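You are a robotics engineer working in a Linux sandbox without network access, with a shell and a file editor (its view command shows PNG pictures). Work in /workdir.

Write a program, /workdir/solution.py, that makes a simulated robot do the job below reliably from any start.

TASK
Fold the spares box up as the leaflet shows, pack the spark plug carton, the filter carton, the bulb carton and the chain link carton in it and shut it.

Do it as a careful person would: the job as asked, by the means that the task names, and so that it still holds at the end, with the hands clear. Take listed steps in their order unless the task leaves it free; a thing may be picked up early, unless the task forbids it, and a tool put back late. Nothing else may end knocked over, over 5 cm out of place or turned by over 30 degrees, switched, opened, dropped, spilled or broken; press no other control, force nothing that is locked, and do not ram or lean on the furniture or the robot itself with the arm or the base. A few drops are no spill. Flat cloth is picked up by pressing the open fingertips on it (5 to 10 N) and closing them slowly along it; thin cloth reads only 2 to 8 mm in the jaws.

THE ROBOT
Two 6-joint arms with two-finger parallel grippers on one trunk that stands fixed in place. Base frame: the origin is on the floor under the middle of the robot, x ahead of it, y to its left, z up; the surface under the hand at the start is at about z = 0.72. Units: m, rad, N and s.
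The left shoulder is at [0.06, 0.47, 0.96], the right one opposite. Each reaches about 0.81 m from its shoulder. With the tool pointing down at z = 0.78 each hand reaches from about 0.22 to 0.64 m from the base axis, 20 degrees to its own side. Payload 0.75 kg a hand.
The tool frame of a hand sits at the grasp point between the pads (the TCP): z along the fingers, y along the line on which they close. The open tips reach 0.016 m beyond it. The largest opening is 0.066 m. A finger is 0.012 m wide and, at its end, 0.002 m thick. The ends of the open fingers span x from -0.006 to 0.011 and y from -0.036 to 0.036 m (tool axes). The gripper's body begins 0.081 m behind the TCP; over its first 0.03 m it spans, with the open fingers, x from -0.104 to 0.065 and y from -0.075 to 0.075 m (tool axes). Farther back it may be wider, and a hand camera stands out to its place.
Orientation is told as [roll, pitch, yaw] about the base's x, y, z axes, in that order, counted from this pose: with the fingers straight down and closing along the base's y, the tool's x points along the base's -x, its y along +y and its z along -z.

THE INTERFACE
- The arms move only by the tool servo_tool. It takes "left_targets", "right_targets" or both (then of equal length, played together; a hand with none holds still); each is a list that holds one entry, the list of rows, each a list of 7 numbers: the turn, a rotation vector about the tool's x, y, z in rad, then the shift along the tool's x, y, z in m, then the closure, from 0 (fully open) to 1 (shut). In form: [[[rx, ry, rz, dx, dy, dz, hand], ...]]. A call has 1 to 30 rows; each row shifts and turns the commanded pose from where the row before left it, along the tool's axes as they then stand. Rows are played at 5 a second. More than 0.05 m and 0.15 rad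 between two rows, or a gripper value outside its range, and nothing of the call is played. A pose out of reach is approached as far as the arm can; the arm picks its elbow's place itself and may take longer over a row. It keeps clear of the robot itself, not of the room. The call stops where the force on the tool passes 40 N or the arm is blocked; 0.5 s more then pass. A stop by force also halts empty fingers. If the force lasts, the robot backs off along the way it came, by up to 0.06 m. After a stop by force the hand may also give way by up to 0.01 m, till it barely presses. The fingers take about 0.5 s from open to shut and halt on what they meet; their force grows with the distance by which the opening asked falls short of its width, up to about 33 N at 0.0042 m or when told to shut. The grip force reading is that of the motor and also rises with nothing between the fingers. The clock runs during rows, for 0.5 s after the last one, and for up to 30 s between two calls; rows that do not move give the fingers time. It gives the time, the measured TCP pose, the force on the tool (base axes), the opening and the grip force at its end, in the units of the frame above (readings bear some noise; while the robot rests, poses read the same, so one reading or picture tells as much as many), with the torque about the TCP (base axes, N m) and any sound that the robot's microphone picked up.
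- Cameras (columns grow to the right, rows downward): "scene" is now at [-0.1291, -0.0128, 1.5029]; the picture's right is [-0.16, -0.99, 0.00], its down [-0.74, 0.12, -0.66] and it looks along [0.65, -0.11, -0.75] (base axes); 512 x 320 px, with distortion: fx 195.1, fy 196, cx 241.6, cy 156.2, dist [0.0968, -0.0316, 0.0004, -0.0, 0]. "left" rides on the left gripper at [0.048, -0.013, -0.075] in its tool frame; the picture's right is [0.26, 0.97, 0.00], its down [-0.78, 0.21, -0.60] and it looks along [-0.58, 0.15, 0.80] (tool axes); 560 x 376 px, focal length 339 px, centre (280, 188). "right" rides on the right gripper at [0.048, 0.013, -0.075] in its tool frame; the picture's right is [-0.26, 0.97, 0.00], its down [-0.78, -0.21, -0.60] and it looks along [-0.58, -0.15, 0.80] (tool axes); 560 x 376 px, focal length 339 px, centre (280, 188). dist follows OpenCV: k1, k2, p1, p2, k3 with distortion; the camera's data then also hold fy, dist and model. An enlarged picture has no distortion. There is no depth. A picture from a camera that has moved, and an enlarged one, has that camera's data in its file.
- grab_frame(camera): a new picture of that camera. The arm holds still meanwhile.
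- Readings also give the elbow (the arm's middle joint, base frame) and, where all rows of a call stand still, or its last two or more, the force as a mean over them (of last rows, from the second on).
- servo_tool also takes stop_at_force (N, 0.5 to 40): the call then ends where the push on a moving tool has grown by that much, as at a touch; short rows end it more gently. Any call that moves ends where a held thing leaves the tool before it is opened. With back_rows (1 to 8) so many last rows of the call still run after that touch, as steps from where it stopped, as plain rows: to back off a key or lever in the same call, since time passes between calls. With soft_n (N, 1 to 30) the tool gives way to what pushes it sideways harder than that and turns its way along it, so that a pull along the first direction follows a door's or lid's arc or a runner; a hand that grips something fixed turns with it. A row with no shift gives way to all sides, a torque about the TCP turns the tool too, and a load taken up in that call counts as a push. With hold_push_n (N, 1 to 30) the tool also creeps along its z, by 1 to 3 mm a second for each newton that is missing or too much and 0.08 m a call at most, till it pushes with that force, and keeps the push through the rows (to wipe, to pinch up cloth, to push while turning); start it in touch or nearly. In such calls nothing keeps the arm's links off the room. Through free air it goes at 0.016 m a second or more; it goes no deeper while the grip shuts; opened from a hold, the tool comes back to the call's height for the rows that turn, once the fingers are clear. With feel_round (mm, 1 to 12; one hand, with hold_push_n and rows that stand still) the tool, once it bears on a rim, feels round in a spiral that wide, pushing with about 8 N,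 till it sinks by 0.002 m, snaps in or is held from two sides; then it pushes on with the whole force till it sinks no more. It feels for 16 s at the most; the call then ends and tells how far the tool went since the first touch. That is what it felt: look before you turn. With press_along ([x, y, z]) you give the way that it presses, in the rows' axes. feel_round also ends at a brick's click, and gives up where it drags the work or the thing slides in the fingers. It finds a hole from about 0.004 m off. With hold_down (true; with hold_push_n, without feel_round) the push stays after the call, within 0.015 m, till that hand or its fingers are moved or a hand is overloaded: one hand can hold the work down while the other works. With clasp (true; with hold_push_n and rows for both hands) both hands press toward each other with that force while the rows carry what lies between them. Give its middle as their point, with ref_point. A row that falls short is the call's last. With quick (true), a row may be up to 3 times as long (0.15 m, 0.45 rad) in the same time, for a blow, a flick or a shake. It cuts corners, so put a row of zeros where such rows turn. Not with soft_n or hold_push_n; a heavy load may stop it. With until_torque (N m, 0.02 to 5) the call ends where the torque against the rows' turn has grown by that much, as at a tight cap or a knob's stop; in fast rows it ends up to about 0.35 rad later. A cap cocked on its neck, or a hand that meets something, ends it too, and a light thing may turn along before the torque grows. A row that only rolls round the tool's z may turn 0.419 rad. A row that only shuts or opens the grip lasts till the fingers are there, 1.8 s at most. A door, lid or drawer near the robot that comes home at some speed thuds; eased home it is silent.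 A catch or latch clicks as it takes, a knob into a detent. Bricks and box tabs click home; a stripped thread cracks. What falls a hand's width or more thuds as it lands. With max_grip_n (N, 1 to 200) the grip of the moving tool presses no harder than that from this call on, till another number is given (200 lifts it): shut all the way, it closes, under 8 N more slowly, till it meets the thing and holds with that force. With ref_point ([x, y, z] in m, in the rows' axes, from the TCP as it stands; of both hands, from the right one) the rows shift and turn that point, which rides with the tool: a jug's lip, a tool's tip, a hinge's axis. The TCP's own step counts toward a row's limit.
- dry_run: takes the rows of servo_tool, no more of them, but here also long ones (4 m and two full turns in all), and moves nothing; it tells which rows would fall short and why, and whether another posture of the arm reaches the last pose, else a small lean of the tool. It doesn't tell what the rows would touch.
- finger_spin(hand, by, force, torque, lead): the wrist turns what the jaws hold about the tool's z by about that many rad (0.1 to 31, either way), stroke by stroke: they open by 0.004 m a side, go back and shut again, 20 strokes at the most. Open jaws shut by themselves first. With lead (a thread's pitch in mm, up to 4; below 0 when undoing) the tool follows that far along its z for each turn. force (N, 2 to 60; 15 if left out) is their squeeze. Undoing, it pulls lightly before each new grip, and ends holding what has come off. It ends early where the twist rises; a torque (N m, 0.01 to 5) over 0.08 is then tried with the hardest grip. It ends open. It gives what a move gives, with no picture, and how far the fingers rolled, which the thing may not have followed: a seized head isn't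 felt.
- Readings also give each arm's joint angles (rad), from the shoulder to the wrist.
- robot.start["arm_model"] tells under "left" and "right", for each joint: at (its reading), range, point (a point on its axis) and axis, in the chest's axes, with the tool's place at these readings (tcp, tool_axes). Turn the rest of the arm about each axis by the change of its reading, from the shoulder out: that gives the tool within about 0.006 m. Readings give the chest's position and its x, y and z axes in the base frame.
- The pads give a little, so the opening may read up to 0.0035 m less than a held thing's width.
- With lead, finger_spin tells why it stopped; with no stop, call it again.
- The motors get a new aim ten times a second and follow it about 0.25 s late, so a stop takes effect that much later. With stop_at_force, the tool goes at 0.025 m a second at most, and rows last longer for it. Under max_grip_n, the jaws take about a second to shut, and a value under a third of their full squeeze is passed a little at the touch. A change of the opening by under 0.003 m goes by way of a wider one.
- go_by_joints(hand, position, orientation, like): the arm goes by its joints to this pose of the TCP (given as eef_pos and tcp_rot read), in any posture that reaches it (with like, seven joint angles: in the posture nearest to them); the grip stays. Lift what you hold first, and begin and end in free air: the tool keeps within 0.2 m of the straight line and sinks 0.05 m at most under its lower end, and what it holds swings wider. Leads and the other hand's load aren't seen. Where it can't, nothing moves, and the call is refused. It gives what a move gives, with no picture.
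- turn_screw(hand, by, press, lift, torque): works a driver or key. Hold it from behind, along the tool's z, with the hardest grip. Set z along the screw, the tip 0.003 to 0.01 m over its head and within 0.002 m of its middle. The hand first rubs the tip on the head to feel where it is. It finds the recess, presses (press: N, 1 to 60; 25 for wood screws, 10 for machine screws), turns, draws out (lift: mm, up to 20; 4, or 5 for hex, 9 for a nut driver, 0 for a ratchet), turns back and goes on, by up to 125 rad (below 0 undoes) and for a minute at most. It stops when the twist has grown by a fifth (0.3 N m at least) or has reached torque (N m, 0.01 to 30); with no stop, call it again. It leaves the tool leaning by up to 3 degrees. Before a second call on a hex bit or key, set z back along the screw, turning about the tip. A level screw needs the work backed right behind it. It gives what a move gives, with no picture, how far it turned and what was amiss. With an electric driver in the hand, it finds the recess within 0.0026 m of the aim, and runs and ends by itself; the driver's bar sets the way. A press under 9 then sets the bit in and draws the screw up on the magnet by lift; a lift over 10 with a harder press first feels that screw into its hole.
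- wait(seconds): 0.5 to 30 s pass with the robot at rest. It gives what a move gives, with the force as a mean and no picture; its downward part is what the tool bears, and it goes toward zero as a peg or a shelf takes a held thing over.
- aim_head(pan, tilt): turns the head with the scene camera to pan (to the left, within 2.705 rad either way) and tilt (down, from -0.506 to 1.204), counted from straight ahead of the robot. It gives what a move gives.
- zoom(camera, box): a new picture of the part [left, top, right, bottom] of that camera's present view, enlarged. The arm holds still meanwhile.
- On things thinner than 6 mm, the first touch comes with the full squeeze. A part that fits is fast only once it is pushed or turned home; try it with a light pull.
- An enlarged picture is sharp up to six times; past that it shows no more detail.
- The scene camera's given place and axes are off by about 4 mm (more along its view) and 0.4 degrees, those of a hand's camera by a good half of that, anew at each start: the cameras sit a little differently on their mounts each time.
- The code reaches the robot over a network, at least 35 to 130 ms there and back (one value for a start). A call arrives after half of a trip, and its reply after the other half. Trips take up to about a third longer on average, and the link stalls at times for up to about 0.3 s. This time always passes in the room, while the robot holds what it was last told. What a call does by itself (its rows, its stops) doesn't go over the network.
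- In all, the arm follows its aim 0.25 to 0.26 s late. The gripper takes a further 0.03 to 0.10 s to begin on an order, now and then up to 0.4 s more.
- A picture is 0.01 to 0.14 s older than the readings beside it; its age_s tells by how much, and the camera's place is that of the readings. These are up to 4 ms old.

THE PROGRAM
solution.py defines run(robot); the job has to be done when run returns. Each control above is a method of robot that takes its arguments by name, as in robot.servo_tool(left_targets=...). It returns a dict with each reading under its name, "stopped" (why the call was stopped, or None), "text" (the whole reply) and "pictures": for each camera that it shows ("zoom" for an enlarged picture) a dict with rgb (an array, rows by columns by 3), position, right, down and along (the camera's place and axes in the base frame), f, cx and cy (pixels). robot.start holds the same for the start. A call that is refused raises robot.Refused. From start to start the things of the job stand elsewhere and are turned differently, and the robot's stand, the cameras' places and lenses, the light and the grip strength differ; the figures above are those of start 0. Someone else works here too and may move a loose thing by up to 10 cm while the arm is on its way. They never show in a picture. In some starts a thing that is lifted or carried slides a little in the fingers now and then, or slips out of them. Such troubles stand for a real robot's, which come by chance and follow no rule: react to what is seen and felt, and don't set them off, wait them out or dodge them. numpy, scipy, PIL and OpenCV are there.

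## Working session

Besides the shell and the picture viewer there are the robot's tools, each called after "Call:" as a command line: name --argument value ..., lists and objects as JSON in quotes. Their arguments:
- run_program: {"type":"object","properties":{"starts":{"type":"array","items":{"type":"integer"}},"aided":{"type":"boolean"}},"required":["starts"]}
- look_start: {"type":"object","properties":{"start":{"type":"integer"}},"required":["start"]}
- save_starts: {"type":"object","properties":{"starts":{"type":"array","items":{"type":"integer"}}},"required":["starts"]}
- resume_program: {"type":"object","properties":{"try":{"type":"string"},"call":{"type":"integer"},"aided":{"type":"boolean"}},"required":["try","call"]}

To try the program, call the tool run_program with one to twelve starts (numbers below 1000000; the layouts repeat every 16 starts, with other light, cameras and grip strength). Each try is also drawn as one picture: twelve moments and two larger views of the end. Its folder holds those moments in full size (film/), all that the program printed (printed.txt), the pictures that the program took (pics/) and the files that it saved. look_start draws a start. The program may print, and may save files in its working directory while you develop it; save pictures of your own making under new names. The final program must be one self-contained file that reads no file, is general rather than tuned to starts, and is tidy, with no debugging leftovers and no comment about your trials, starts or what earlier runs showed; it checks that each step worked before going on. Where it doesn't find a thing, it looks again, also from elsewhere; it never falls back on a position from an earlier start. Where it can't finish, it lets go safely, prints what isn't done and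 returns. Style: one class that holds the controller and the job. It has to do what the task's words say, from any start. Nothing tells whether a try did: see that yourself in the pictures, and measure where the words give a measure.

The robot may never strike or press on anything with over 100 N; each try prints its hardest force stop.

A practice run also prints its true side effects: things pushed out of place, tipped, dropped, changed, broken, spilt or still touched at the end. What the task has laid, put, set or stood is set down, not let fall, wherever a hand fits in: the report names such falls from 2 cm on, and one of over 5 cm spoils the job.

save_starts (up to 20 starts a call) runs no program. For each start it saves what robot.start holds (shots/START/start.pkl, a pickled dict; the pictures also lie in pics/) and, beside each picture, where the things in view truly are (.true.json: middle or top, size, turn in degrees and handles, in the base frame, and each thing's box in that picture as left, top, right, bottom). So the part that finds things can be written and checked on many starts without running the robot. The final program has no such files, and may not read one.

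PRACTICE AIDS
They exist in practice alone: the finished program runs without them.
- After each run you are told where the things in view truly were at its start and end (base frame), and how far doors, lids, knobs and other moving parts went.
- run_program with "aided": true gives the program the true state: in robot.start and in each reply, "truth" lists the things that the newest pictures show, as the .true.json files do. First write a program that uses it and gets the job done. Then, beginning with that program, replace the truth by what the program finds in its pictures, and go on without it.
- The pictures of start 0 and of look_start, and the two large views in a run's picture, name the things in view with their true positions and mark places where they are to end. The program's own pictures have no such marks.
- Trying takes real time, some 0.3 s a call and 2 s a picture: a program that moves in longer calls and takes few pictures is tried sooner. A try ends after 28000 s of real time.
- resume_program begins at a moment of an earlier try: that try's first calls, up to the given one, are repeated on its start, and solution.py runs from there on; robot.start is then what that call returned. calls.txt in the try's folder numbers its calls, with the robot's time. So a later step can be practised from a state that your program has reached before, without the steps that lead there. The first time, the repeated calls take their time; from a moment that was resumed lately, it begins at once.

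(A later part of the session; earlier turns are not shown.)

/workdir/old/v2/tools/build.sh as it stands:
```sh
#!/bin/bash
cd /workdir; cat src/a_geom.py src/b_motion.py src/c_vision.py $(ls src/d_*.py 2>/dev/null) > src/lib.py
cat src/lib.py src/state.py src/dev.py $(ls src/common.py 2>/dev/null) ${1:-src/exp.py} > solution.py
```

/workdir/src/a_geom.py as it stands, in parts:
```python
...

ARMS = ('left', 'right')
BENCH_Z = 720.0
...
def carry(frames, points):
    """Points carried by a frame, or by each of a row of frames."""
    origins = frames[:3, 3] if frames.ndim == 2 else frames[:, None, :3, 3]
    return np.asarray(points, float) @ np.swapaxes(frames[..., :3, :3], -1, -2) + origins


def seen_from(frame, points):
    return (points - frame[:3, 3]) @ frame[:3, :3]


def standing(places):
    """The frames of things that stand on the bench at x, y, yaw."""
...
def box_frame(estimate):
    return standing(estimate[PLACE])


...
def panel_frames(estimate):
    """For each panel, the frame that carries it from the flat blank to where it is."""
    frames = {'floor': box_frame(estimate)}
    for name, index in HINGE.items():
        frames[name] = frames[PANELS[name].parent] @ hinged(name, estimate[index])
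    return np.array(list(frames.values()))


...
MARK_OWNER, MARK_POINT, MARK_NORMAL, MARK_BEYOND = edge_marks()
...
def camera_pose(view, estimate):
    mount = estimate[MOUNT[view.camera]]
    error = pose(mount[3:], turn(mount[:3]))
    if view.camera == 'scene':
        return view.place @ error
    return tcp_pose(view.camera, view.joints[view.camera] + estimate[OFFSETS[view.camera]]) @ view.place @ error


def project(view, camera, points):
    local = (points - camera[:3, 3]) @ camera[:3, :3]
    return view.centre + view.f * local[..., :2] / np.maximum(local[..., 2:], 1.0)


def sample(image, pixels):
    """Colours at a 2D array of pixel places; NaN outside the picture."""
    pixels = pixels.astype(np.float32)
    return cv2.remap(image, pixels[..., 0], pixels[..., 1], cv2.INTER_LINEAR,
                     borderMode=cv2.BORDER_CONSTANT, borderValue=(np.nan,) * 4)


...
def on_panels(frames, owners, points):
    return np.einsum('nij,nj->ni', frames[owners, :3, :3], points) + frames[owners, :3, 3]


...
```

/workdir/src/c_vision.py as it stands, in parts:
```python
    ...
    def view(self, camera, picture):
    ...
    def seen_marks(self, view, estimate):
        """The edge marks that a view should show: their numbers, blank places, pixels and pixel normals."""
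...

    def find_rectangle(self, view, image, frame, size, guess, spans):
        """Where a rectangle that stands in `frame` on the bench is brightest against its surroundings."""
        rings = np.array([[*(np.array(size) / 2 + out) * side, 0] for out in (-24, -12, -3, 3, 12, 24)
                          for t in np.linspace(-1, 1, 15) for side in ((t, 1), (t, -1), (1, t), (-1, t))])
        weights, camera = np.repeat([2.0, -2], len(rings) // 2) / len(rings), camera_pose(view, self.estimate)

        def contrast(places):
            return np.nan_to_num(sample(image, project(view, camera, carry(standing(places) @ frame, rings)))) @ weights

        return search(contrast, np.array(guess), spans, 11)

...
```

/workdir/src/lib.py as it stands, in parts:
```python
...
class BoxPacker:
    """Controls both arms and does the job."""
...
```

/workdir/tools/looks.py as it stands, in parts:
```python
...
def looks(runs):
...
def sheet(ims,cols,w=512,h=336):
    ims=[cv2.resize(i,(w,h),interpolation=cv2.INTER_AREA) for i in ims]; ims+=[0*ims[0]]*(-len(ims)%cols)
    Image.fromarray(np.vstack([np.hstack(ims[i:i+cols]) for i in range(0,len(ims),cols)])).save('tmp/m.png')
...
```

```bash
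cd /workdir && cat src/e_moves.py src/f_job.py
```

```text
    # ---- Hand work on the box, as strokes in the box's frame ----

    @staticmethod
    def pry_side(side):
        """Pinch a flat back ear between its free edge and the slit beside it, and roll it up with its side."""
        at = partial(astride, crease(('side', side), 86))
        caught = -43 / 34
        return [Stroke([at((57, 110), -8, 60, 1), at((57, 14), -8, 60, 1)], 150),
                Stroke([at((57, -1.4), -8, 60, 1), at((57, -1.4), -8, 60, 1, 5), at((44, -1.4), -8, 60, 1, 5),
                        at((-13, 0.4), -2, 60, -1, 10), at((-13, 0.4), -2, 60, -1, 19)], 50),
                Stroke([at((2.4, 0.4), -2, 34, caught, 18)], 150, rest=3, width=(37, 52)),
                Stroke([at((2.4, 0.4), 20, 34, caught, 16), at((2.4, 1.4), 53, 34, caught, 10)], 50),
                Stroke([at((2.4, 2.4), 53, 60, -1), at((-2, 30), 45, OPEN, -1), at((-2, 100), 0, OPEN, -1)])]

    @staticmethod
    def bend_flap(name, angle, top, back=0.0):
        """Grip a side, a wing or the tuck by its free edge and fold it to `top`, from where it springs back."""
        kind = name if name == 'tuck' else name[0]
        along, length, depth = {'side': (0, 47.6, 24), 'wing': (199, 39.4, 13), 'tuck': (0, 38.7, 18)}[kind]
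        flat = partial(astride, crease(name, along))
        raised = partial(astride, hinged('back', back) @ crease(name, along))
        radius, rest = length - depth, sprung(top)
        if angle < 15:
            def under(fold, opening, up=0, out=0):
                return raised(arc(fold, length) - arc(40, depth - out) + (0, up - CARD / 2), -50, opening, 1)

            grip = 40
            come = [under(angle, 36, 90, 35), under(angle, 36, -2, 35), under(angle, 36, -10, 6)]
            shut = [under(fold, depth * np.tan(np.radians(grip - fold)) + slack)
                    for fold, slack in ((angle, 14), (angle, 4), (20, 3))]
        else:
            grip = max(angle, 55)
            come = [raised(arc(angle, length + out) + (0, up), grip - 90, 40) for out, up in ((10, 80), (-2, 18), (-10, 0))]
            shut = [raised(arc((angle + grip) / 2, min(radius + 4, length - 12)), grip - 90, 22)]
        fold_over = [flat(arc(fold, radius), fold - 90, 0, 0, 3) for fold in np.linspace(grip + 8, min(top, 145), 7)]
        if top > 145:
            fold_over += [flat(arc(148, radius), 55, 0, 0, 7)] + [
                flat(arc(fold, radius, CARD / 2), lean, opening, 1, 9)
                for fold, lean, opening in ((148, 54, 10), (152, 45, 15), (157, 30, 19), (163, 15, 21), (top, -3, 21))]
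            leave = [flat(arc(fold, radius + out, skin), 0, opening, 1) for fold, out, skin, opening in
                     ((150, 0, 2, 30), (135, 0, 7, 30), (115, 0, 15, 40), (90, 15, 15, 50), (90, 90, 15, 50))]
        else:
            leave = [flat(arc(fold, radius), fold - 90, 0) for fold in np.linspace(top, rest, 4)[1:]] + [
                raised(arc(rest, radius + out), rest - 90, opening) for out, opening in ((0, 0), (0, 30), (0, 30), (75, 30))]
        return [Stroke(come), Stroke(shut + [raised(arc(grip, radius), grip - 90, 0)], 45, rest=3, width=ONE_CARD),
                Stroke(fold_over, 60, hold=SETTING), Stroke(leave, 75)]

    @staticmethod
    def fold_ear(side, end):
        """With one fingertip pinning the floor, sweep an ear in with the other and pinch it there."""
        outward, inward, top = np.array([0.0, end, 0]), np.array([-side, 0.0, 0]), 146

        def along(fold):
            return sin(fold) * inward + cos(fold) * outward

        def at(fold, opening, height, press=0, tilt=4, lean=0):
            pin = [side * 86.6, end * 68.4, height] + 44 * along(top) - 1.5 * along(top - 90)
            slant = -tilt * along(fold - 90) - lean * along(fold)
            return touch(pin, hand_axes(bearing(along(fold - 90)), bearing(slant), np.linalg.norm(slant)), opening, -1, press)

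        sweep = ((60, 66, 4, 20), (80, 60, 4, 14), (100, 48, 5, 8), (120, 34, 5, 0), (136, 20, 4, 0), (top + 3, 4, 2, 0))
        return [Stroke([at(44, OPEN, 110, lean=20), at(44, OPEN, 14, lean=20)], 150),
                Stroke([at(44, OPEN, 3.5, lean=20), at(44, OPEN, 3.5, 24, lean=20)], 50),
                Stroke([at(fold, opening, 2 + lean / 14, 24, tilt, lean) for fold, opening, tilt, lean in sweep],
                       80, rest=1, hold=SETTING),
                Stroke([at(top - 8, 24, 2, 14), at(top - 20, 46, 2, 14), at(top - 36, OPEN, 2, 12),
                        at(top - 36, OPEN, 4), at(top - 36, OPEN, 110)])]

    @staticmethod
    def tip_tray(come, grip, width, wall, top, press):
        """Crease a wall by tipping the tray over it while it lies on the bench."""
        def tipped(angles, force):
            return [Goal(hinged(wall, -angle) @ grip.pose, 0, np.array([0, 0, -force, 0, 0, 0])) for angle in angles]

        angles = np.linspace(0, top, int(top / 10) + 2)
        return [Stroke(come, 150), Stroke([come[-1]._replace(opening=0)], rest=3, width=width),
                Stroke(tipped(angles, press), 80, hold=SETTING), Stroke(tipped(angles[::-1], press / 2), 80),
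                Stroke(come[-1:] + come[::-1], 150)]

    def crease_front(self, side, ear):
        hinge, along = np.array([side * 86.6, 68.4, 0]), np.array([-side * sin(ear), cos(ear), 0])
        come = [touch(hinge + 38 * along + [0, 0, height], hand_axes(bearing(along) + 90), 40) for height in (110, 24)]
        return self.tip_tray(come, touch(hinge + [-38 * side, 0, 24], hand_axes(-90 * side), 0), ONE_CARD, 'front', 90, 5)

    def crease_back(self, top, press):
        come = [astride(crease('front'), (-3.5, height), 0, 40) for height in (110, 22)]
        return self.tip_tray(come, come[-1], DOUBLE_WALL, 'back', top, press)

    @staticmethod
    def roll_front(front, rim, inner):
        """Roll the inner wall over the ears, hand it from one fingertip to the other and pinch it home."""
        at, now = partial(astride, crease('front')), (front, rim, inner)
        grip = max(14 - (rim + inner) / 6, 3)

        def holding(folds, opening, radius=grip, shift=(0, 0), press=0):
            a, b, c = np.cumsum(folds)
            return at(arc(a, 48) + arc(b, 6.9) + arc(c, radius) + shift, min(c - 90, 66), opening, 0, press)

        steps = (((70, 5, 5), 3), ((87, 10, 10), 6), ((89, 14, 13), 14), ((90, 28, 20), 14)) if rim < 20 else [((80, 40, 8), 7)]
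        roll = [holding(folds, 0, shift=(-press / 2, 0), press=press) for folds, press in (*steps, ((90, 56, 10), 14))]
        push = [at((-14 - grip, 52), lean, opening, 1, 12) for lean, opening in
                ((66, 26), (52, 60 - grip), (15, 60 - grip), (-25, 58 - grip))]
        swap = ([at((-14 - grip, 52), lean, 26 - grip, 1, 12) for lean in (-25, -25, 15)]
                + [at((-34, 42), lean, opening, -1, 9) for lean, opening in ((30, 30 - grip), (24, 64))])
        down = [at(point, lean, opening, -1, press) for point, lean, opening, press in
                (((-29, 35), 12, 64, 9), ((-25, 24), 2, 64, 7), ((-25, 24), 2, 64, 7), ((-25, 22), 6, 37, 5),
                 ((-26, 4), 10, 35, 5), ((-26, 4), 10, 35, 5))]
        return [Stroke([holding(now, 44, 62, (0, 30)), holding(now, 44, 54), holding(now, 44)]),
                Stroke([holding(now, 0)], rest=3, width=ONE_CARD),
                Stroke(roll, 55), Stroke(push, 55), Stroke(swap, 55),
                Stroke(down + [at((-7, 7), 10, 0, 0, 3)], 55, rest=4, width=(6, 24)),
                Stroke([at((-6, 7), 0, 0), at((-5, 6), 12, 0, 0, 5), at((-5, 6), 12, 0, 0, 5)] * 3, 55, rest=2),
                Stroke([at((-6, 14), 0, 20), at((-20, 16), 0, OPEN), at((-20, 110), 0, OPEN)], 150)]

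    @staticmethod
    def shut_lid(slope, tuck):
        """The right hand sweeps the lid up and backs the back wall; the left pinches the tuck in and presses."""
        front, back = partial(astride, crease('front')), partial(astride, crease('back'))

        def on_lid(lid, point, lean, *rest):
            return astride(hinged('back', 89.5) @ hinged('lid', lid) @ crease('tuck'), point, lean - 89 - lid, *rest)

        def pinching(lid, fold, lean, opening=None, clear=0):
            point = arc(fold, 26, CARD / 2)
            return on_lid(lid, point + (clear, 0), lean, opening or (point[1] + CARD / 2) / sin(lean + 91 - lid), -1)

        def pressing(lid, lean, opening, press=0):
            return on_lid(lid, (-26, -CARD / 2), lean, opening, 1, press)

        def sweeping(radius, angle, up=0, lean=-55):
            return back(arc(angle, radius) + (0, up), lean, OPEN, -1)

        left = partial(Stroke, speed=60, rest=1, arm='left')
        return [left([front(point, -45, 0) for point in ((25, 110), (25, 25), (5, 25))], speed=100),
                Stroke([sweeping(260, slope - 4), sweeping(165, slope - 7)]),
                Stroke([sweeping(165, slope), sweeping(160, 60), sweeping(150, 80), sweeping(140, 96)], 80),
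                Stroke([sweeping(75, 120, 48, -52), sweeping(60, 137, 48, -48), back((2, 31), -45, OPEN, 1)], 60),
                left([front((30, 30), -45, 0), front((30, 150), -30, 0), pinching(42, tuck, 22, 54, 6),
                      pinching(53, tuck, 22, 54, 6)]),
                left([pinching(55, 75, 22, 46, 2), pinching(56, 90, 22, 40), pinching(58, 113, 22)]),
                left([pinching(68, 113, 26), pinching(78, 109, 34)]),
                left([pressing(79, 20, 44), pressing(79, 15, 60), pressing(91, 15, 60, 6)], hold=SETTING),
                Stroke([back((30, 60), -45, OPEN, 1), back((60, 150), -45, OPEN, 1)], 150),
                left([pressing(85, 15, 60), pressing(55, 15, 60)])]

    # ---- The job ----

    def angle(self, name):
        return self.estimate[HINGE[name]]

    def front_is_shut(self):
        return self.angle('front') > 80 and self.angle('rim') + self.angle('inner') > 165

    def survey(self):
        """Find everything, and learn from the flat blank where the hands and cameras truly are."""
        for arm in ARMS:
            self.swing(arm, pose(HOME[arm], hand_axes(90)))
        self.reply = self.robot.aim_head(pan=-0.12, tilt=0.82)
        self.scene = self.robot.grab_frame(camera='scene')['pictures']['scene']
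        self.find_room()
        for _ in range(3):
            self.find_blank()
            frame = box_frame(self.estimate)
            views = [self.scene_view(carry(frame, [0, 20, 0]), 600)]
            for arm, spot in (('left', [0, -70, 0]), ('right', [0, 30, 0])):
                goals = [goal for distance in (200, 280) for goal in self.outlooks(arm, carry(frame, spot), distance, (0, 25))
                         if goal.pose[2, 3] > BENCH_Z + 130]
                for goal in self.spread_out(arm, goals, 5):
                    self.travel(arm, goal)
                    views.append(self.hand_view(arm))
                self.go_home(arm)
            views.append(self.scene_view(carry(frame, [0, 20, 0]), 600))
            self.calibrate(views)
            break
        self.find_room()
        self.find_cartons()

    def spread_out(self, arm, goals, count):
        """Some of the goals, with postures as unlike each other as can be."""
        q = solve_arm(arm, np.array([goal.pose for goal in goals]))
        chosen = [q[:, 5].argmin()]
        while len(chosen) < count:
            chosen.append(np.linalg.norm((q[:, None] - q[chosen]) * [3, 2, 1, 1, 1.5, 0.6], axis=2).min(1).argmax())
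        return [goals[k] for k in sorted(chosen, key=lambda k: q[k, 5])]

    def go_home(self, arm):
        self.travel(arm, Goal(pose(HOME[arm], hand_axes(90))))

    def find_cartons(self, box_views=()):
        """Find each carton, in the box or else on the bench."""
        views = [self.scene_view(carry(self.bench, [170, 60, 0]), 900)]
        for name in CARTONS:
            carton = (self.fit_carton(name, box_views, box_frame(self.estimate), (170, 135), (CARD, CARD + 21))
                      or self.fit_carton(name, views, self.bench, BENCH + 60))
            if not carton:
                raise Trouble(f'the {name} carton is not to be seen')
            self.cartons[name] = carton

    def look(self, focus, hinges):
        """Measure the box's place and some of its hinges, with the scene camera and the right hand's."""
        point = carry(box_frame(self.estimate), focus)
        head = unit(point[:2] - 1000 * np.array(self.scene['position'][:2]))

        def merit(goal):
            turned = np.abs(solve_arm('right', goal.pose) - self.aim['right']).max()
            return min(unit(goal.pose[:2, 3] - point[:2]) @ head, 0.4) - 0.15 * turned

        goal = max(self.outlooks('right', point, 260, (0, 12)), key=merit)
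        self.travel('right', goal)
        if self.jolted['right']:
            self.swing('right', goal.pose)
        points = self.box_points()
        middle = carry(box_frame(self.estimate), (points.min(0) + points.max(0)) / 2)
        views = [self.scene_view((point + middle) / 2, 520), self.hand_view('right')]
        self.measure(views, hinges)
        return views

    def perform(self, strokes):
        """Do strokes on the box. Returns whether all went as planned; if not, the hands have let go."""
        frame, flips = box_frame(self.estimate), {}
        for arm, goals in by_arm(strokes).items():
            flips[arm] = self.ease(arm, goals, frame[None], self.inside())[0].argmax()
            self.travel(arm, placed(frame, goals, flips[arm])[0])
        for stroke in strokes:
            free = self.go(stroke.arm, *placed(frame, stroke.goals, flips[stroke.arm]), speed=stroke.speed, rest=stroke.rest)
            if not free or stroke.width and not stroke.width[0] < self.opening(stroke.arm) < stroke.width[1]:
                for arm in flips:
                    self.rise(arm)
                return False
            time.sleep(stroke.hold)
        return True

    def make_room(self, stages):
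        """Move the box to where the next of the coming tasks can be done."""
        flat = max(self.angle(('side', side)) for side in (1, -1)) <= 55
        for target in self.stations(stages, np.zeros(1) if flat else np.arange(-180, 180, 9.0))[:400]:
            strokes = self.haul(target)
            if strokes:
                if self.perform(strokes):
                    shift = standing(target) @ np.linalg.inv(box_frame(self.estimate))
                    for name in self.inside():
                        self.cartons[name] = self.cartons[name]._replace(frame=shift @ self.cartons[name].frame)
                    self.estimate[PLACE] = target
                return self.look([0, 0, 20], [])
        raise Trouble(f'there is no room to {stages[0][0].name}')

    def folding_tasks(self):
        """What is left of the folding, as stages in the leaflet's order; within a stage the order is free."""
        angle, back = self.angle, self.angle('back') if self.angle('back') >= 3 else 9
        sides = sorted((1, -1), key=lambda s: -carry(box_frame(self.estimate), [s, 0, 0])[0])

        def bend(title, name, start, top, focus, rests, raised):
            return Task(title, [self.bend_flap(name, start, top, raised)], {name: sprung(top)}, focus, rests)

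        pries = {s: Task('raise a side', [self.pry_side(s)], {('side', s): 23}, (70 * s, 0, 10), [(140 * s, 86, 0)])
                 for s in sides if angle(('side', s)) < 15}
        bends = {s: bend('fold up a side', ('side', s), max(angle(('side', s)), 15), 136, (50 * s, 0, 20), [], 0)
                 for s in sides if angle(('side', s)) < 60}
        stages = [[tasks[s]] for s in sorted(sides, key=lambda s: s in pries) for tasks in (pries, bends) if s in tasks]
        stages.append([Task('fold in an ear', [self.fold_ear(s, end)], {(name, s): 85}, (40 * s, 35 * end, 20), [(110 * s, 80 * end, 0)])
                       for s in sides for name, end in (('front ear', -1), ('back ear', 1)) if angle((name, s)) < 68])
        if not self.front_is_shut():
            if angle('front') < 30:
                ways = [self.crease_front(s, max(angle(('back ear', s)), 68)) for s in sides]
                stages.append([Task('raise the front wall', ways, {'front': 48}, (0, -70, 30), [(0, -170, 0)])])
            ways = [self.roll_front(angle('front') if angle('front') >= 30 else 48, angle('rim'), angle('inner'))]
            shut = {'front': 90, 'rim': 80, 'inner': 100, **{(name, s): 89 for name in ('side', 'front ear') for s in sides}}
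            stages.append([Task('fold the inner wall over', ways, shut, (0, -50, 30), [])])
        if angle('back') < 3:
            stages.append([Task('crease the back wall', [self.crease_back(42, 7)], {'back': 9}, (0, 110, 10), LID_RESTS)])
        stages.append([bend('fold up a wing', ('wing', s), angle(('wing', s)), 169, (40 * s, 160, 20), LID_RESTS, back)
                       for s in sides if angle(('wing', s)) < 88])
        if angle('tuck') < 58:
            stages.append([bend('fold up the tuck', 'tuck', angle('tuck'), 118, (0, 200, 20), LID_RESTS, back)])
        if angle('back') < 28:
            stages.append([Task('raise the back wall', [self.crease_back(88, 5)], {'back': 37, 'lid': 7}, (0, 90, 50), LID_RESTS)])
        return [stage for stage in stages if stage]

    @staticmethod
    def packing_tasks(names):
        """These stand for the packing when room is sought: the left hand must reach each carton's place."""
        return [Task(f'pack the {name} carton',
                     [[Stroke([touch(np.array([*CARTONS[name][2], 13]), hand_axes(0, -90, lean), 36)], arm='left')]
                      for lean in (15, 25)], {}, (0, 0, 20), []) for name in names]

    def shutting_task(self):
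        slope = self.angle('back') + 0.7 * self.angle('lid') if self.angle('back') >= 28 else 42
        return Task('shut the lid', [self.shut_lid(slope, max(self.angle('tuck'), 58))],
                    {'back': 89, 'lid': 90, 'tuck': 89}, (0, 0, 50), [])

    def attempt(self, stages):
        """Do a task of the first stage if there is room for one here, else move the box."""
        here = self.estimate[None, PLACE]
        tasks = [task for task in stages[0] if self.room_for(task, here)[0] > 0]
        if not tasks:
            return self.make_room(stages)
        task = min(tasks, key=lambda task: self.room_for(task, here)[0])
        if self.perform(max(task.ways, key=lambda way: self.ease_of(way, here)[0])):
            for name, angle in task.outcome.items():
                self.estimate[HINGE[name]] = angle
        self.look(task.focus, task.outcome)

    def fold_box(self):
        for _ in range(45):
            stages = self.folding_tasks()
            if not stages:
                return
            self.attempt(stages + [self.packing_tasks(CARTONS), [self.shutting_task()]])
        raise Trouble(f'could not {stages[0][0].name}')
```

```bash
cd /workdir && cat src/g_pack.py src/dev.py src/exp.py tools/looks.py tools/ov.py tools/mock.py tools/show.py tools/resume.py tools/build.sh tools/all.sh; ls; ls tries 2>/dev/null | tail -12
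```

```text
    def is_packed(self, name):
        """Whether a carton lies flat in the box, clear of the wings, the tuck and the places still to be filled."""
        carton, frame = self.cartons[name], box_frame(self.estimate)
        outline = seen_from(frame, carry(carton.frame, carton.size * grid(*[np.linspace(-0.5, 0.5, 7)] * 2, [1])))
        if block_gap(outline, [-77, -46, 0], [77, 68, 37]).max() > 0:
            return False
        return all(block_gap(outline[:, :2] - slot, -half, half).min() > 2 for other, (size, _, slot) in CARTONS.items()
                   for half in [np.array(size[1::-1]) / 2] if other not in self.inside())

    def finger_room(self, arm, name, goals):
        """How much room a hand has for goals at a carton, as they are and flipped."""
        rooms = self.ease(arm, goals, np.eye(4)[None], CARTONS)[0]
        for flip in np.flatnonzero(rooms > 0):
            cloud = hand_cloud(placed(np.eye(4), goals, flip)[-1])
            x, y, z = seen_from(box_frame(self.estimate), cloud).T
            outside = np.maximum(np.abs(x) - 86.6, np.abs(y) - 67.5)
            walls = np.maximum(outside * np.sign(outside[0]) - 2, z - 51)
            rooms[flip] = min(rooms[flip], 9 + 3 * min(walls.min(), self.clearance(cloud, [name]), z.min() + 1))
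        return rooms

    def carrying(self, name, arms=ARMS):
        """The best arm and goals for taking a carton and for putting it in its place, and its width in the jaws."""
        carton, best = self.cartons[name], (-np.inf, None)
        slot = box_frame(self.estimate) @ shifted(*CARTONS[name][2], CARD + 0.5)

        def down_to(tip, opening):
            return [Goal(shifted(0, 0, 85) @ tip, opening), Goal(tip, opening)]

        for arm, crosswise, pitch, share in product(arms, (0, 1), (-32, -25, -15, 0, 15, 25, 32), (-1, 0, 1)):
            length, width = carton.size[[crosswise, 1 - crosswise]]
            if width > 46:
                continue
            point = [share * min(length / 2 - 10, 22), 0, max(carton.size[2] - 11, 8)]
            frame = carton.frame @ pose([0, 0, 0], about([0, 0, 1], 90 * crosswise))
            takes = [(down_to(frame @ pose(point, about([1, 0, 0], roll) @ hand_axes(90, 0, pitch)), width + slack),
                      0.5 * abs(roll) + 0.2 * (20 - slack)) for roll in (0, -11, 11, -22, 22) for slack in (20, 10)]
            puts = [(down_to(slot @ pose([aside, 0, 0], about([0, 0, 1], yaw)) @ pose(point, hand_axes(90, 0, pitch)), width + 6),
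                     abs(aside)) for yaw in (90, -90) for aside in (0, -3, 3)]
            for flip, ends in enumerate(zip(*[self.easiest(arm, name, options) for options in (takes, puts)])):
                merit = sum(end[0] for end in ends) - 0.1 * abs(pitch) - 3 * abs(share) - 2 * crosswise
                if merit > best[0]:
                    best = merit, (arm, *[placed(np.eye(4), end[1], flip) for end in ends], width)
        return best[1]

    def easiest(self, arm, name, options):
        """Of options, each of goals and a cost: the best one's merit and goals, as they are and flipped."""
        rooms = np.array([self.finger_room(arm, name, goals) for goals, _ in options])
        merits = np.where(rooms > 0, np.minimum(rooms, 20) - [[cost] for _, cost in options], -np.inf)
        return [(merit.max(), options[merit.argmax()][0]) for merit in merits.T]

    def fetch(self, arm, name):
        """Take a carton, after a close look at it, and set it in the box."""
        for _ in range(3):
            way = self.carrying(name, [arm])
            if not way:
                return
            before, q = self.cartons[name].frame, solve_arm(arm, way[1][0].pose)
            self.travel(arm, min(self.outlooks(arm, carry(before, [0, 0, 15]), 125, (0, 15, 28)),
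                                 key=lambda goal: np.linalg.norm(solve_arm(arm, goal.pose) - q), default=Goal(way[1][0].pose)))
            carton = self.fit_carton(name, [self.hand_view(arm)], before, (300, 300), [before[2, 3] - BENCH_Z])
            if not carton:
                return
            self.cartons[name] = carton
            if np.linalg.norm((carton.frame - before)[:3, 3]) < 12:
                break
        way = self.carrying(name, [arm])
        if not way:
            return
        _, take, put, width = way

        def held():
            return width - 6 < self.opening(arm) < width + 6

        self.travel(arm, take[0])
        for step in (lambda: self.go(arm, take[1], speed=90) and self.go(arm, take[1]._replace(opening=0), rest=4),
                     lambda: self.go(arm, take[0]._replace(opening=0), speed=90),
                     lambda: self.travel(arm, put[0]._replace(opening=0)),
                     lambda: self.go(arm, put[1]._replace(opening=0), speed=70, rest=1)):
            if not (step() and held()):
                return self.rise(arm, width + 8)
        self.go(arm, put[1], put[1], put[1], put[0], speed=90)

    def pack(self):
        for _ in range(16):
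            self.go_home('left')
            views = self.look((0, 0, 20), [])
            self.go_home('right')
            self.find_cartons(views)
            left_out = [name for name in CARTONS if not self.is_packed(name)]
            if not left_out:
                return
            left_out.sort(key=lambda name: np.linalg.norm(self.cartons[name].frame[:2, 3] - self.estimate[:2]))
            for name in left_out:
                way = self.carrying(name)
                if way:
                    self.fetch(way[0], name)
                    break
            else:
                self.make_room([self.packing_tasks(left_out), [self.shutting_task()]])
        raise Trouble(f'the {" and the ".join(left_out)} carton could not be packed')

    def shut(self):
        for _ in range(4):
            self.attempt([[self.shutting_task()]])
            if self.angle('lid') > 84:
                return
        raise Trouble('the lid does not stay shut')


import pickle,traceback
np.set_printoptions(precision=1, suppress=True, linewidth=200)
SN={1:'right ',-1:'left '}
TN={n:'spares box '+({'front':'front wall','rim':'wall top','inner':'inner wall','back':'back wall','lid':'lid','tuck':'lid flap'}[n] if isinstance(n,str) else SN[n[1]]+n[0].replace('wing','lid wing')) for n in HINGE}
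def short(n): return n[:3] if isinstance(n,str) else ''.join(w[0] for w in n[0].split())+'+-'[n[1]<0]
class Spy:
    def __init__(s, robot): s.r=robot; s.start=robot.start; s.Refused=robot.Refused; s.truth={}; s.new={}; s.when={}; s.n=0; s.note(robot.start)
    def note(s,r):
        if r.get('pictures'): s.new={t['name']:t for t in r.get('truth',[])}; s.truth.update(s.new); s.when.update(dict.fromkeys(s.new,s.n))
    def __getattr__(s,k):
        def f(**a):
            r=getattr(s.r,k)(**a); s.n+=1; s.note(r); return r
        return f
class Dev(BoxPacker):
    MAXFAIL=3; TRUE=True; PEEK=(); loud=False
    def __init__(s, robot):
        s.calls=[]; s.views=[]; s.looks=[]; s.marks={}; s.tag=''; s.mock=type(robot).__name__=='Mock'; s.lines=[]; s.ws=[]; s.fails=[]
        super().__init__(Spy(robot))
    def say(s,*a,show=False):
        l='%d t%.0f '%(s.robot.n,s.reply['t'])+' '.join(map(str,a)); s.lines.append(l)
        if show or s.mock: print(l)
    def servo(s,**a):
        super().servo(**a); r=s.reply
        s.calls.append(dict(tag=s.tag,n=s.robot.n,arms=[k for k in ARMS if k+'_targets' in a],r={k:v for k,v in r.items() if k not in('pictures','truth')},sent=dict(s.sent),aim=dict(s.aim),trend=dict(s.trend),goal={k:tuple(g) for k,g in s.goal.items()}))
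        snd=[l for l in r['text'].split('\n') if 'heard' in l]
        if snd: s.say('   SOUND',snd)
        if r['stopped']: s.say('   STOP',r['stopped'])
    def go(s,arm,*g,**k):
        ok=super().go(arm,*g,**k)
        if k.get('rest',0)>=3: s.ws.append(round(s.opening(arm),1))
        if s.loud: s.show(arm)
        if s.tag in s.PEEK and k.get('speed')!=240 and not s.mock:
            s.scene_view(carry(box_frame(s.estimate),[0,0,50]),380); t=s.true(s.robot.n); s.say('   peek',seen_from(box_frame(s.estimate),np.r_[t[:2],0])[:2],s.angles(np.where(abs(t-s.estimate[:17])>2.5,t,0)))
        return ok
    def show(s,a):
        B=box_frame(s.estimate)[:3,:3]; g=s.goal[a]; T=s.tip(a)
        s.say('   ',a[0],'err',B.T@(T-g.pose)[:3,3],'rot',np.degrees(B.T@g.pose[:3,:3]@step_between(g.pose,T)[0]),'F',B.T@s.reply[a+'_ft_force'],'w %.1f g %.0f'%(s.opening(a),s.reply[a+'_gripper_force']))
    def view(s,camera,picture):
        v=super().view(camera,picture)
        s.views.append(dict(tag=s.tag,n=s.robot.n,view=tuple(v._replace(rgb=v.rgb.astype('uint8'))),truth=s.robot.new,est=s.estimate.copy(),w={a:s.opening(a) for a in ARMS})); return v
    def true(s,since):
        e=np.full(17,np.nan); T={k:t for k,t in s.robot.truth.items() if s.robot.when[k]>=since}; b=T.get('spares box')
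        if b: e[:3]=np.r_[1000*np.array(b['centre'][:2]),b['yaw']]+getattr(s,'t0',0); e[2]=(e[2]-s.estimate[2]+180)%360-180+s.estimate[2]
        for n,i in HINGE.items(): e[i]=T.get(TN[n],{'now':np.nan})['now']
        return e
    def angles(s,e): return ' '.join('%s%.0f'%(short(n),e[i]) for n,i in HINGE.items() if abs(e[i])>.5)
    def calibrate(s,V):
        if s.mock: return
        E=super().calibrate(V); s.t0=0; s.t0=np.nan_to_num(s.estimate[:3]-s.true(0)[:3])
        s.say('cal',s.estimate[:3],s.t0,[round(float(np.median(abs(s.misfit([v],[k],s.estimate)))),2) for v,k in zip(V,E)],show=True)
    def measure(s,views,hinges):
        if s.mock: s.say(s.tag,s.estimate[:3]); return
        prior=s.estimate.copy(); t=s.true(s.robot.n-len(views)+1)
        if hasattr(BoxPacker,'measure'): super().measure(views,hinges)
        s.looks.append(dict(tag=s.tag,n=s.robot.n,views=list(range(len(s.views)-len(views),len(s.views))),prior=prior,true=t,hinges=list(hinges),got=s.estimate.copy()))
        d=s.estimate[:17]-t
        if s.TRUE: s.estimate[:17]=np.where(np.isnan(t),s.estimate[:17],t)
        s.say(s.tag,s.ws,s.estimate[:3],'moved',(s.estimate-prior)[:3],s.angles(np.where(abs(s.estimate-getattr(s,'last',0))>2.5,s.estimate,0)),*(() if s.TRUE else ('| ERR',d[:3],s.angles(np.where(abs(d)>4,d,0))))); s.ws=[]; s.last=s.estimate.copy(); s.mark()
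    def attempt(s,stages):
        s.tag=stages[0][0].name; return super().attempt(stages)
    def make_room(s,stages):
        s.tag='move'; return super().make_room(stages)
    def perform(s,strokes):
        ok=super().perform(strokes)
        if not ok:
            s.say('FAILED',s.tag,s.ws,show=True); s.fails.append(s.tag)
            if s.fails.count(s.tag)>=s.MAXFAIL: s.look((0,0,20),[]); raise Trouble('dev stop')
        return ok
    def fetch(s,arm,name):
        s.tag=name; s.mark(); s.fails.append(name)
        if s.fails.count(name)>s.MAXFAIL: raise Trouble('dev stop')
        return super().fetch(arm,name)
    def fit_carton(s,name,*a):
        c=super().fit_carton(name,*a); t=s.robot.truth.get(name+' carton')
        if c and t and s.robot.when[name+' carton']>=s.robot.n-2:
            e=carry(c.frame,[0,0,c.size[2]/2])-1000*np.array(t['centre'])-np.r_[s.t0[:2],0]; y=(bearing(c.frame[:,0])-t['yaw']+90)%180-90
            if abs(e).max()>9 or abs(y)>12 or name==s.tag: s.say('   ',name,'err',e,'%.0f'%y,c.size,'in box',seen_from(box_frame(s.estimate),c.frame[:3,3]))
        return c
    def mark(s):
        d={k:v for k,v in vars(s).items() if k not in('robot','reply','calls','views','marks','looks','lines','mock','fails','PEEK','loud','MAXFAIL','TRUE')}; d['goal']={k:tuple(g) for k,g in s.goal.items()}; d['cartons']={k:tuple(g) for k,g in s.cartons.items()}
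        d['scene']=dict(s.scene,rgb=np.zeros((320,512,0))); s.marks[s.robot.n]=pickle.dumps((d,s.robot.truth,s.robot.when,s.robot.n,{k:v for k,v in s.reply.items() if k not in('pictures','truth')}))
    def restore(s,b):
        d,s.robot.truth,s.robot.when,s.robot.n,s.reply=pickle.loads(b); d['goal']={k:Goal(*g) for k,g in d['goal'].items()}; d['cartons']={k:Carton(*g) for k,g in d['cartons'].items()}; [d.pop(k,0) for k in ('PEEK','loud')]; vars(s).update(d)
    def save(s):
        pickle.dump(dict(marks=s.marks,calls=s.calls,views=s.views,looks=s.looks,est=s.estimate),open('log.pkl','wb')); open('log.txt','w').write('\n'.join(s.lines)+'\n')
def run(robot):
    x=Dev(robot)
    if STATE: x.restore(__import__('base64').b64decode(STATE))
    try: experiment(x)
    except Trouble as e: x.say('Trouble',e,show=True)
    except Exception: x.say(traceback.format_exc()[-700:],show=True)
    finally: x.save()
def experiment(x):
    x.MAXFAIL=2; x.PEEK=['fold up a wing']
    for _ in range(7):
        st=x.folding_tasks()
        if st: x.attempt(st+[x.packing_tasks(CARTONS),[x.shutting_task()]])
    if st: return
    x.PEEK=['shut the lid']; x.mark(); x.loud=True; x.attempt([[x.shutting_task()]])
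import sys; sys.path.insert(0,'tools')
from ov import *
def looks(runs):
    out=[]
    for r in runs:
        L=load(r); last=None
        for k in L['looks']:
            if r=='056' and k['n']>245: continue
            k['run']=r; k['V']=[L['views'][i]['view'] for i in k['views']]; t=k['prior'].copy(); t[:17]=np.where(np.isnan(k['true']),t[:17],k['true']); k['T']=t
            k['before']=last if last is not None else np.r_[t[:3],np.where([n in k['hinges'] for n in HINGE],0,t[3:17]),t[17:]]; last=t; out.append(k)
    return out
def sheet(ims,cols,w=512,h=336):
    ims=[cv2.resize(i,(w,h),interpolation=cv2.INTER_AREA) for i in ims]; ims+=[0*ims[0]]*(-len(ims)%cols)
    Image.fromarray(np.vstack([np.hstack(ims[i:i+cols]) for i in range(0,len(ims),cols)])).save('tmp/m.png')
if __name__=='__main__':
    ims=[]
    for a in sys.argv[1:]:
        r,n=a.split(':'); k=[k for k in looks([r]) if k['n']==int(n)][0]; ims+=[draw(v,k['T'],2) for v in k['V']]
    sheet(ims,4,448,294)
import sys,pickle,glob; sys.path.insert(0,'src'); sys.path.insert(0,'tools')
from mock import *
from PIL import Image
np.set_printoptions(precision=1, suppress=True, linewidth=200)
def load(run):
    L=pickle.load(open(sorted(glob.glob('runs/'+run+'*'))[0]+'/log.pkl','rb'))
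    for e in L['views']: v=View(*e['view']); e['view']=v._replace(rgb=v.rgb.astype('f'))
    return L
def draw(v,est,sc=2,w=None):
    im=cv2.resize(v.rgb.astype('uint8'),None,fx=sc,fy=sc,interpolation=cv2.INTER_CUBIC); C=camera_pose(v,est)
    px=lambda P:np.clip((project(v,C,P)+.5)*sc*16-8,-1e6,1e6).astype(np.int32)
    for F,p in zip(panel_frames(est),PANELS.values()):
        for a,b in zip(p.outline,np.roll(p.outline,1,0)):
            P=carry(F,np.linspace(a,b,12)+[0,0,1.4]); P=P[(P-C[:3,3])@C[:3,2]>10]
            if len(P)>1: cv2.polylines(im,[px(P)],False,(0,80,255),1,cv2.LINE_AA,4)
    for a in (w or {}):
        T=tip_pose(a,v.joints[a]+est[OFFSETS[a]])
        for s in (1,-1): cv2.polylines(im,[px(carry(T,[[-5,s*w[a]/2,0],[5,s*w[a]/2,0],[5,s*(w[a]/2+2),0],[-5,s*(w[a]/2+2),0]]))],True,(0,255,0),1,cv2.LINE_AA,4)
    return im
"""Kinematic stand-in for the robot: checks reach and row sizes of solution.py offline."""
import sys,runpy,json,glob,pickle,io,contextlib,os; sys.path.insert(0,'src')
from lib import *
class Mock:
    class Refused(Exception): pass
    def __init__(s,n):
        s.start=pickle.load(open(f'shots/{n}/start.pkl','rb')); b=BoxPacker(s); s.T={a:b.read_tcp(a) for a in ARMS}; s.g={a:0 for a in ARMS}
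        tr={}
        for f in glob.glob(f'shots/{n}/pics/*.true.json'):
            for t in json.load(open(f))['things']: tr[t['name']]=t
        s.tr=tr; s.truth=list(tr.values()); s.start['truth']=s.truth; s.t=0; s.qs={a:[b.read_joints(a)] for a in ARMS}
    def rep(s):
        r=dict(s.start,text='',pictures={},t=s.t)
        for a in ARMS:
            T=s.T[a]; q=s.qs[a][-1]*([-1,1,1,-1,1,-1] if a=='left' else 1)
            r[a+'_eef_pos']=T[:3,3]/1000; r[a+'_tcp_rot']=Rotation.from_matrix(T[:3,:3]@hand_axes(90)).as_euler('xyz'); r[a+'_opening']=max(.002,(1-s.g[a])*.066); r[a+'_mean force']=r[a+'_ft_force']=[0,0,0]
            r[a+'_joint angles']=np.insert(q,2,0)
        return r
    def add(s,a):
        q=solve_arm(a,s.T[a]@pose(TIP,np.eye(3)))
        s.qs[a].append(q)
    def go_by_joints(s,hand,position,orientation):
        s.T[hand]=pose(1000*np.array(position),Rotation.from_euler('xyz',orientation).as_matrix()@hand_axes(90)); s.add(hand); return s.rep()
    def servo_tool(s,**k):
        for a in ARMS:
            R=k.get(a+'_targets',[[]])[0]; assert len(R)<=30
            for r in R:
                assert np.linalg.norm(r[:3])<=.15 and np.linalg.norm(r[3:6])<=.05 and 0<=r[6]<=1,r
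                s.T[a]=s.T[a]@pose(1000*np.array(r[3:6]),turn(r[:3])); s.g[a]=r[6]; s.add(a)
        s.t+=.5+.2*max(len(k.get(a+'_targets',[[]])[0]) for a in ARMS)
        return s.rep()
    def wait(s,**k): return s.rep()
    dry_run=aim_head=wait
    def grab_frame(s,camera,**k): return dict(pictures={camera:s.start['pictures'][camera],'zoom':s.start['pictures'][camera]},truth=s.truth)
    zoom=grab_frame
if __name__=='__main__':
    sys.path.insert(0,'tools'); from rooms import furnish
    g=runpy.run_path('solution.py'); D=g['Dev']; time.sleep=lambda t:setattr(m,'t',m.t+t)
    class W(float): __lt__=__gt__=lambda s,o:True
    def fb(s): furnish(s,m,N); return 1
    def fetch(s,arm,name,f=D.fetch):
        _,take,put,w=s.carrying(name,[arm]); c=s.cartons[name]; f(s,arm,name); s.say('  ',arm,name,'w',w,'lean',np.degrees(np.arcsin(-put[1].pose[:3,2]@box_frame(s.estimate)[:3,1])).round(),'roll',np.degrees(np.arcsin(take[1].pose[2,1])).round(),s.finger_room(arm,name,take)[0].round(),s.finger_room(arm,name,put)[0].round())
        F=put[1].pose@np.linalg.inv(take[1].pose)@c.frame; s.cartons[name]=c._replace(frame=standing([*carry(F,[0,0,10])[:2],bearing(F[:,0])]))
    D.find_blank=D.find_room=fb; D.find_cartons=D.save=lambda *a:0; D.opening=lambda s,a:W(5); D.fit_carton=lambda s,name,*a:s.cartons[name]; D.fetch=fetch; D.box_stays=lambda *a:True
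    for N in map(int,sys.argv[1].split(',')):
        m=Mock(N); o=io.StringIO(); t0=time.time()
        if g['STATE']:
            d=pickle.loads(__import__('base64').b64decode(g['STATE'])); m.T=dict(d[0]['sent']); m.qs={a:[d[0]['aim'][a]] for a in ARMS}; m.truth=list(d[1].values())
        with contextlib.redirect_stdout(o): g['run'](m)
        o=o.getvalue()
        print(o if len(sys.argv)>2 else ' '.join(dict.fromkeys(re.sub(r'\.\d? *',' ',l[l.index('['):]) for l in o.split('\n') if ' move [' in l))+('\n'+o[-500:] if 'Error' in o or 'Trouble' in o or 'Not done' in o else ''))
        print('layout',N,'t %.0f cpu %.0f'%(m.t,time.time()-t0))
"""show.py FROM TO [cols] [scale] [run] : montage of logged views with call numbers FROM..TO (or a comma list as FROM, TO=0)"""
import sys,pickle,glob; sys.path.insert(0,'src')
from lib import *
from PIL import Image
a=sys.argv[1:]+[None]*3; R=sorted(glob.glob('runs/'+a[4]+'*'))[0] if a[4] else sorted(glob.glob('runs/*'))[-1]; cols=int(a[2] or 3); sc=float(a[3] or .8)
L=pickle.load(open(R+'/log.pkl','rb'))['views']
pick=[int(k) for k in a[0].split(',')] if a[1]=='0' else range(int(a[0]),int(a[1])+1)
W,H=int(512*sc),int(320*sc); out=[]
for e in L:
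    if e['n'] in pick:
        im=cv2.resize(e['view'][1],(W,H),interpolation=cv2.INTER_AREA if sc<1 else cv2.INTER_CUBIC); t='%d %s'%(e['n'],e['tag'])
        cv2.putText(im,t,(3,14),0,.5,(0,0,0),3); cv2.putText(im,t,(3,14),0,.5,(255,255,0),1); out.append(im)
out+=[0*out[0]]*(-len(out)%cols)
Image.fromarray(np.vstack([np.hstack(out[i:i+cols]) for i in range(0,len(out),cols)])).save('tmp/m.png'); print(R)
import sys,glob,pickle,base64
S=None
if sys.argv[1]!='none':
    M=pickle.load(open(sorted(glob.glob('runs/'+sys.argv[1]+'*'))[0]+'/log.pkl','rb'))['marks']; S=base64.b64encode(M[int(sys.argv[2])]).decode()
open('src/state.py','w').write('STATE=%r\n'%S)
#!/bin/bash
cd /workdir; cat src/[a-h]_*.py > src/lib.py
cat src/lib.py src/state.py src/dev.py ${1:-src/exp.py} > solution.py
cd /workdir; export OMP_NUM_THREADS=1 OPENBLAS_NUM_THREADS=1; (python tools/mock.py ${1:-0,1,2,3,4,5,6,7} > tmp/o1 2>&1 &  python tools/mock.py ${2:-8,9,10,11,12,13,14,15} > tmp/o2 2>&1; wait); cat tmp/o1 tmp/o2 | tr -s ' ' | grep -v '^ ' | sed 's/\[ */(/g; s/ *\]/)/g' | cut -c1-300 | paste - -
old
pics
runs
shots
solution.py
src
start0
tmp
tools
```

```bash
cd /workdir && python tools/resume.py none && python - <<'E'
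import re
p='src/c_vision.py'; s=open(p).read()
new='''    @staticmethod
    def edge_field(view, blur):
        """For each pixel: how clearly an edge runs there, as cos and sin of twice its angle, and 1 unless the robot hides it."""
        rgb = cv2.GaussianBlur(view.rgb, (0, 0), 0.9)
        gy, gx = np.gradient(np.log(rgb + 30), axis=(0, 1))
        energy = (gx * gx + gy * gy).sum(2)
        energy += max(P['floor'] ** 2, P['noise'] * np.median(energy))
        robot = (rgb[..., 0] < 0.42 * np.percentile(rgb[..., 0], 90)) & (rgb[..., 0] < 1.25 * rgb[..., 2] + 4)
        clear = 1 - cv2.dilate(cv2.erode(robot.astype(np.float32), np.ones((4, 4))), np.ones((10, 10)))
        field = np.dstack([(gx * gx - gy * gy).sum(2), (2 * gx * gy).sum(2), energy]) * (clear / energy)[..., None]
        return cv2.GaussianBlur(field.astype(np.float32), (0, 0), blur)

    def agreement(self, view, field, estimate, step=1):
        """A function that tells how well the box, folded as estimated, fits a view at each of some places."""
        numbers = self.seen_marks(view, estimate)[0][::step]
        frames, camera = np.linalg.inv(box_frame(estimate)) @ panel_frames(estimate), camera_pose(view, estimate)
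        points, ends = (on_panels(frames, MARK_OWNER[numbers], MARK_POINT[numbers] + np.cross(MARK_NORMAL[numbers], [0, 0, k]))
                        for k in (0, 1))
        x, y = (np.subtract(*(project(view, camera, carry(box_frame(estimate), p)) for p in (ends, points))).T
                * seen_from(camera, carry(box_frame(estimate), points))[:, 2] / view.f)
        length = np.hypot(x, y) + 1e-6
        weights = np.stack([y * y - x * x, -2 * x * y, -P['base'] * length ** 2], 1) / (length * (1 + (MARK_BEYOND[numbers] >= 0)))[:, None]

        def at(places):
            if not len(points):
                return np.zeros(len(places))
            return step * (np.nan_to_num(sample(field, project(view, camera, carry(standing(places), points)))) * weights).sum((1, 2))

        return at

'''
s=s.replace("    def find_rectangle(",new+"    def find_rectangle(")
open(p,'w').write(s)
p='src/a_geom.py'; s=open(p).read()
s=s.replace("ARMS = ('left'","P = dict(floor=0.03, noise=6, base=0.2)\nARMS = ('left'",1); open(p,'w').write(s)
E
tools/build.sh; cat > tools/t_field.py <<'E'
import sys; sys.path.insert(0,'tools')
from looks import *
ims=[]
for a in sys.argv[1:]:
    r,n=a.split(':'); k=min(looks([r]),key=lambda k:abs(k['n']-int(n)))
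    for v in k['V']:
        f=BoxPacker.edge_field(v,.8); m=np.hypot(f[...,0],f[...,1])
        ims+=[v.rgb.astype('uint8'),(255*np.dstack([m,m,np.maximum(m,.5*(1-f[...,2]))]).clip(0,1)).astype('uint8')]
sheet(ims,4,480,315)
E
python tools/t_field.py 051_start15:120 051_start4:152 056:237; python - <<'E'
import sys; sys.path.insert(0,'/workdir/tools')
import os; os.chdir('/workdir')
from looks import *
for r in ['051_start15','051_start4','052','053','054','055','056','057','058']:
    print(r,[(k['n']) for k in looks([r])])
E
```

```text
051_start15 [44, 53, 62, 71, 79, 88, 96, 105, 117, 126, 134, 143, 154, 166, 177, 188, 197, 208, 219, 230, 238, 249, 262, 270, 280, 292, 303, 315, 326, 334, 346, 357, 365, 375, 387, 398, 409, 419, 430, 438, 448, 460, 471, 482, 490]
051_start4 [47, 56, 64, 72, 81, 90, 98, 108, 116, 124, 132, 141, 152, 165, 176, 185, 198, 209, 220, 230, 241, 252, 260, 270, 282, 293, 304, 313, 324, 335, 346, 354, 366, 374, 384, 398, 409, 418, 431, 442, 456, 467, 476, 487, 498]
052 [177]
053 [173]
054 [175]
055 [185, 195, 203, 212, 220]
056 [203, 211, 219, 227, 237, 241]
057 [241, 263, 285, 303, 325, 348, 377]
058 [208, 221, 229, 237, 247, 274]
```

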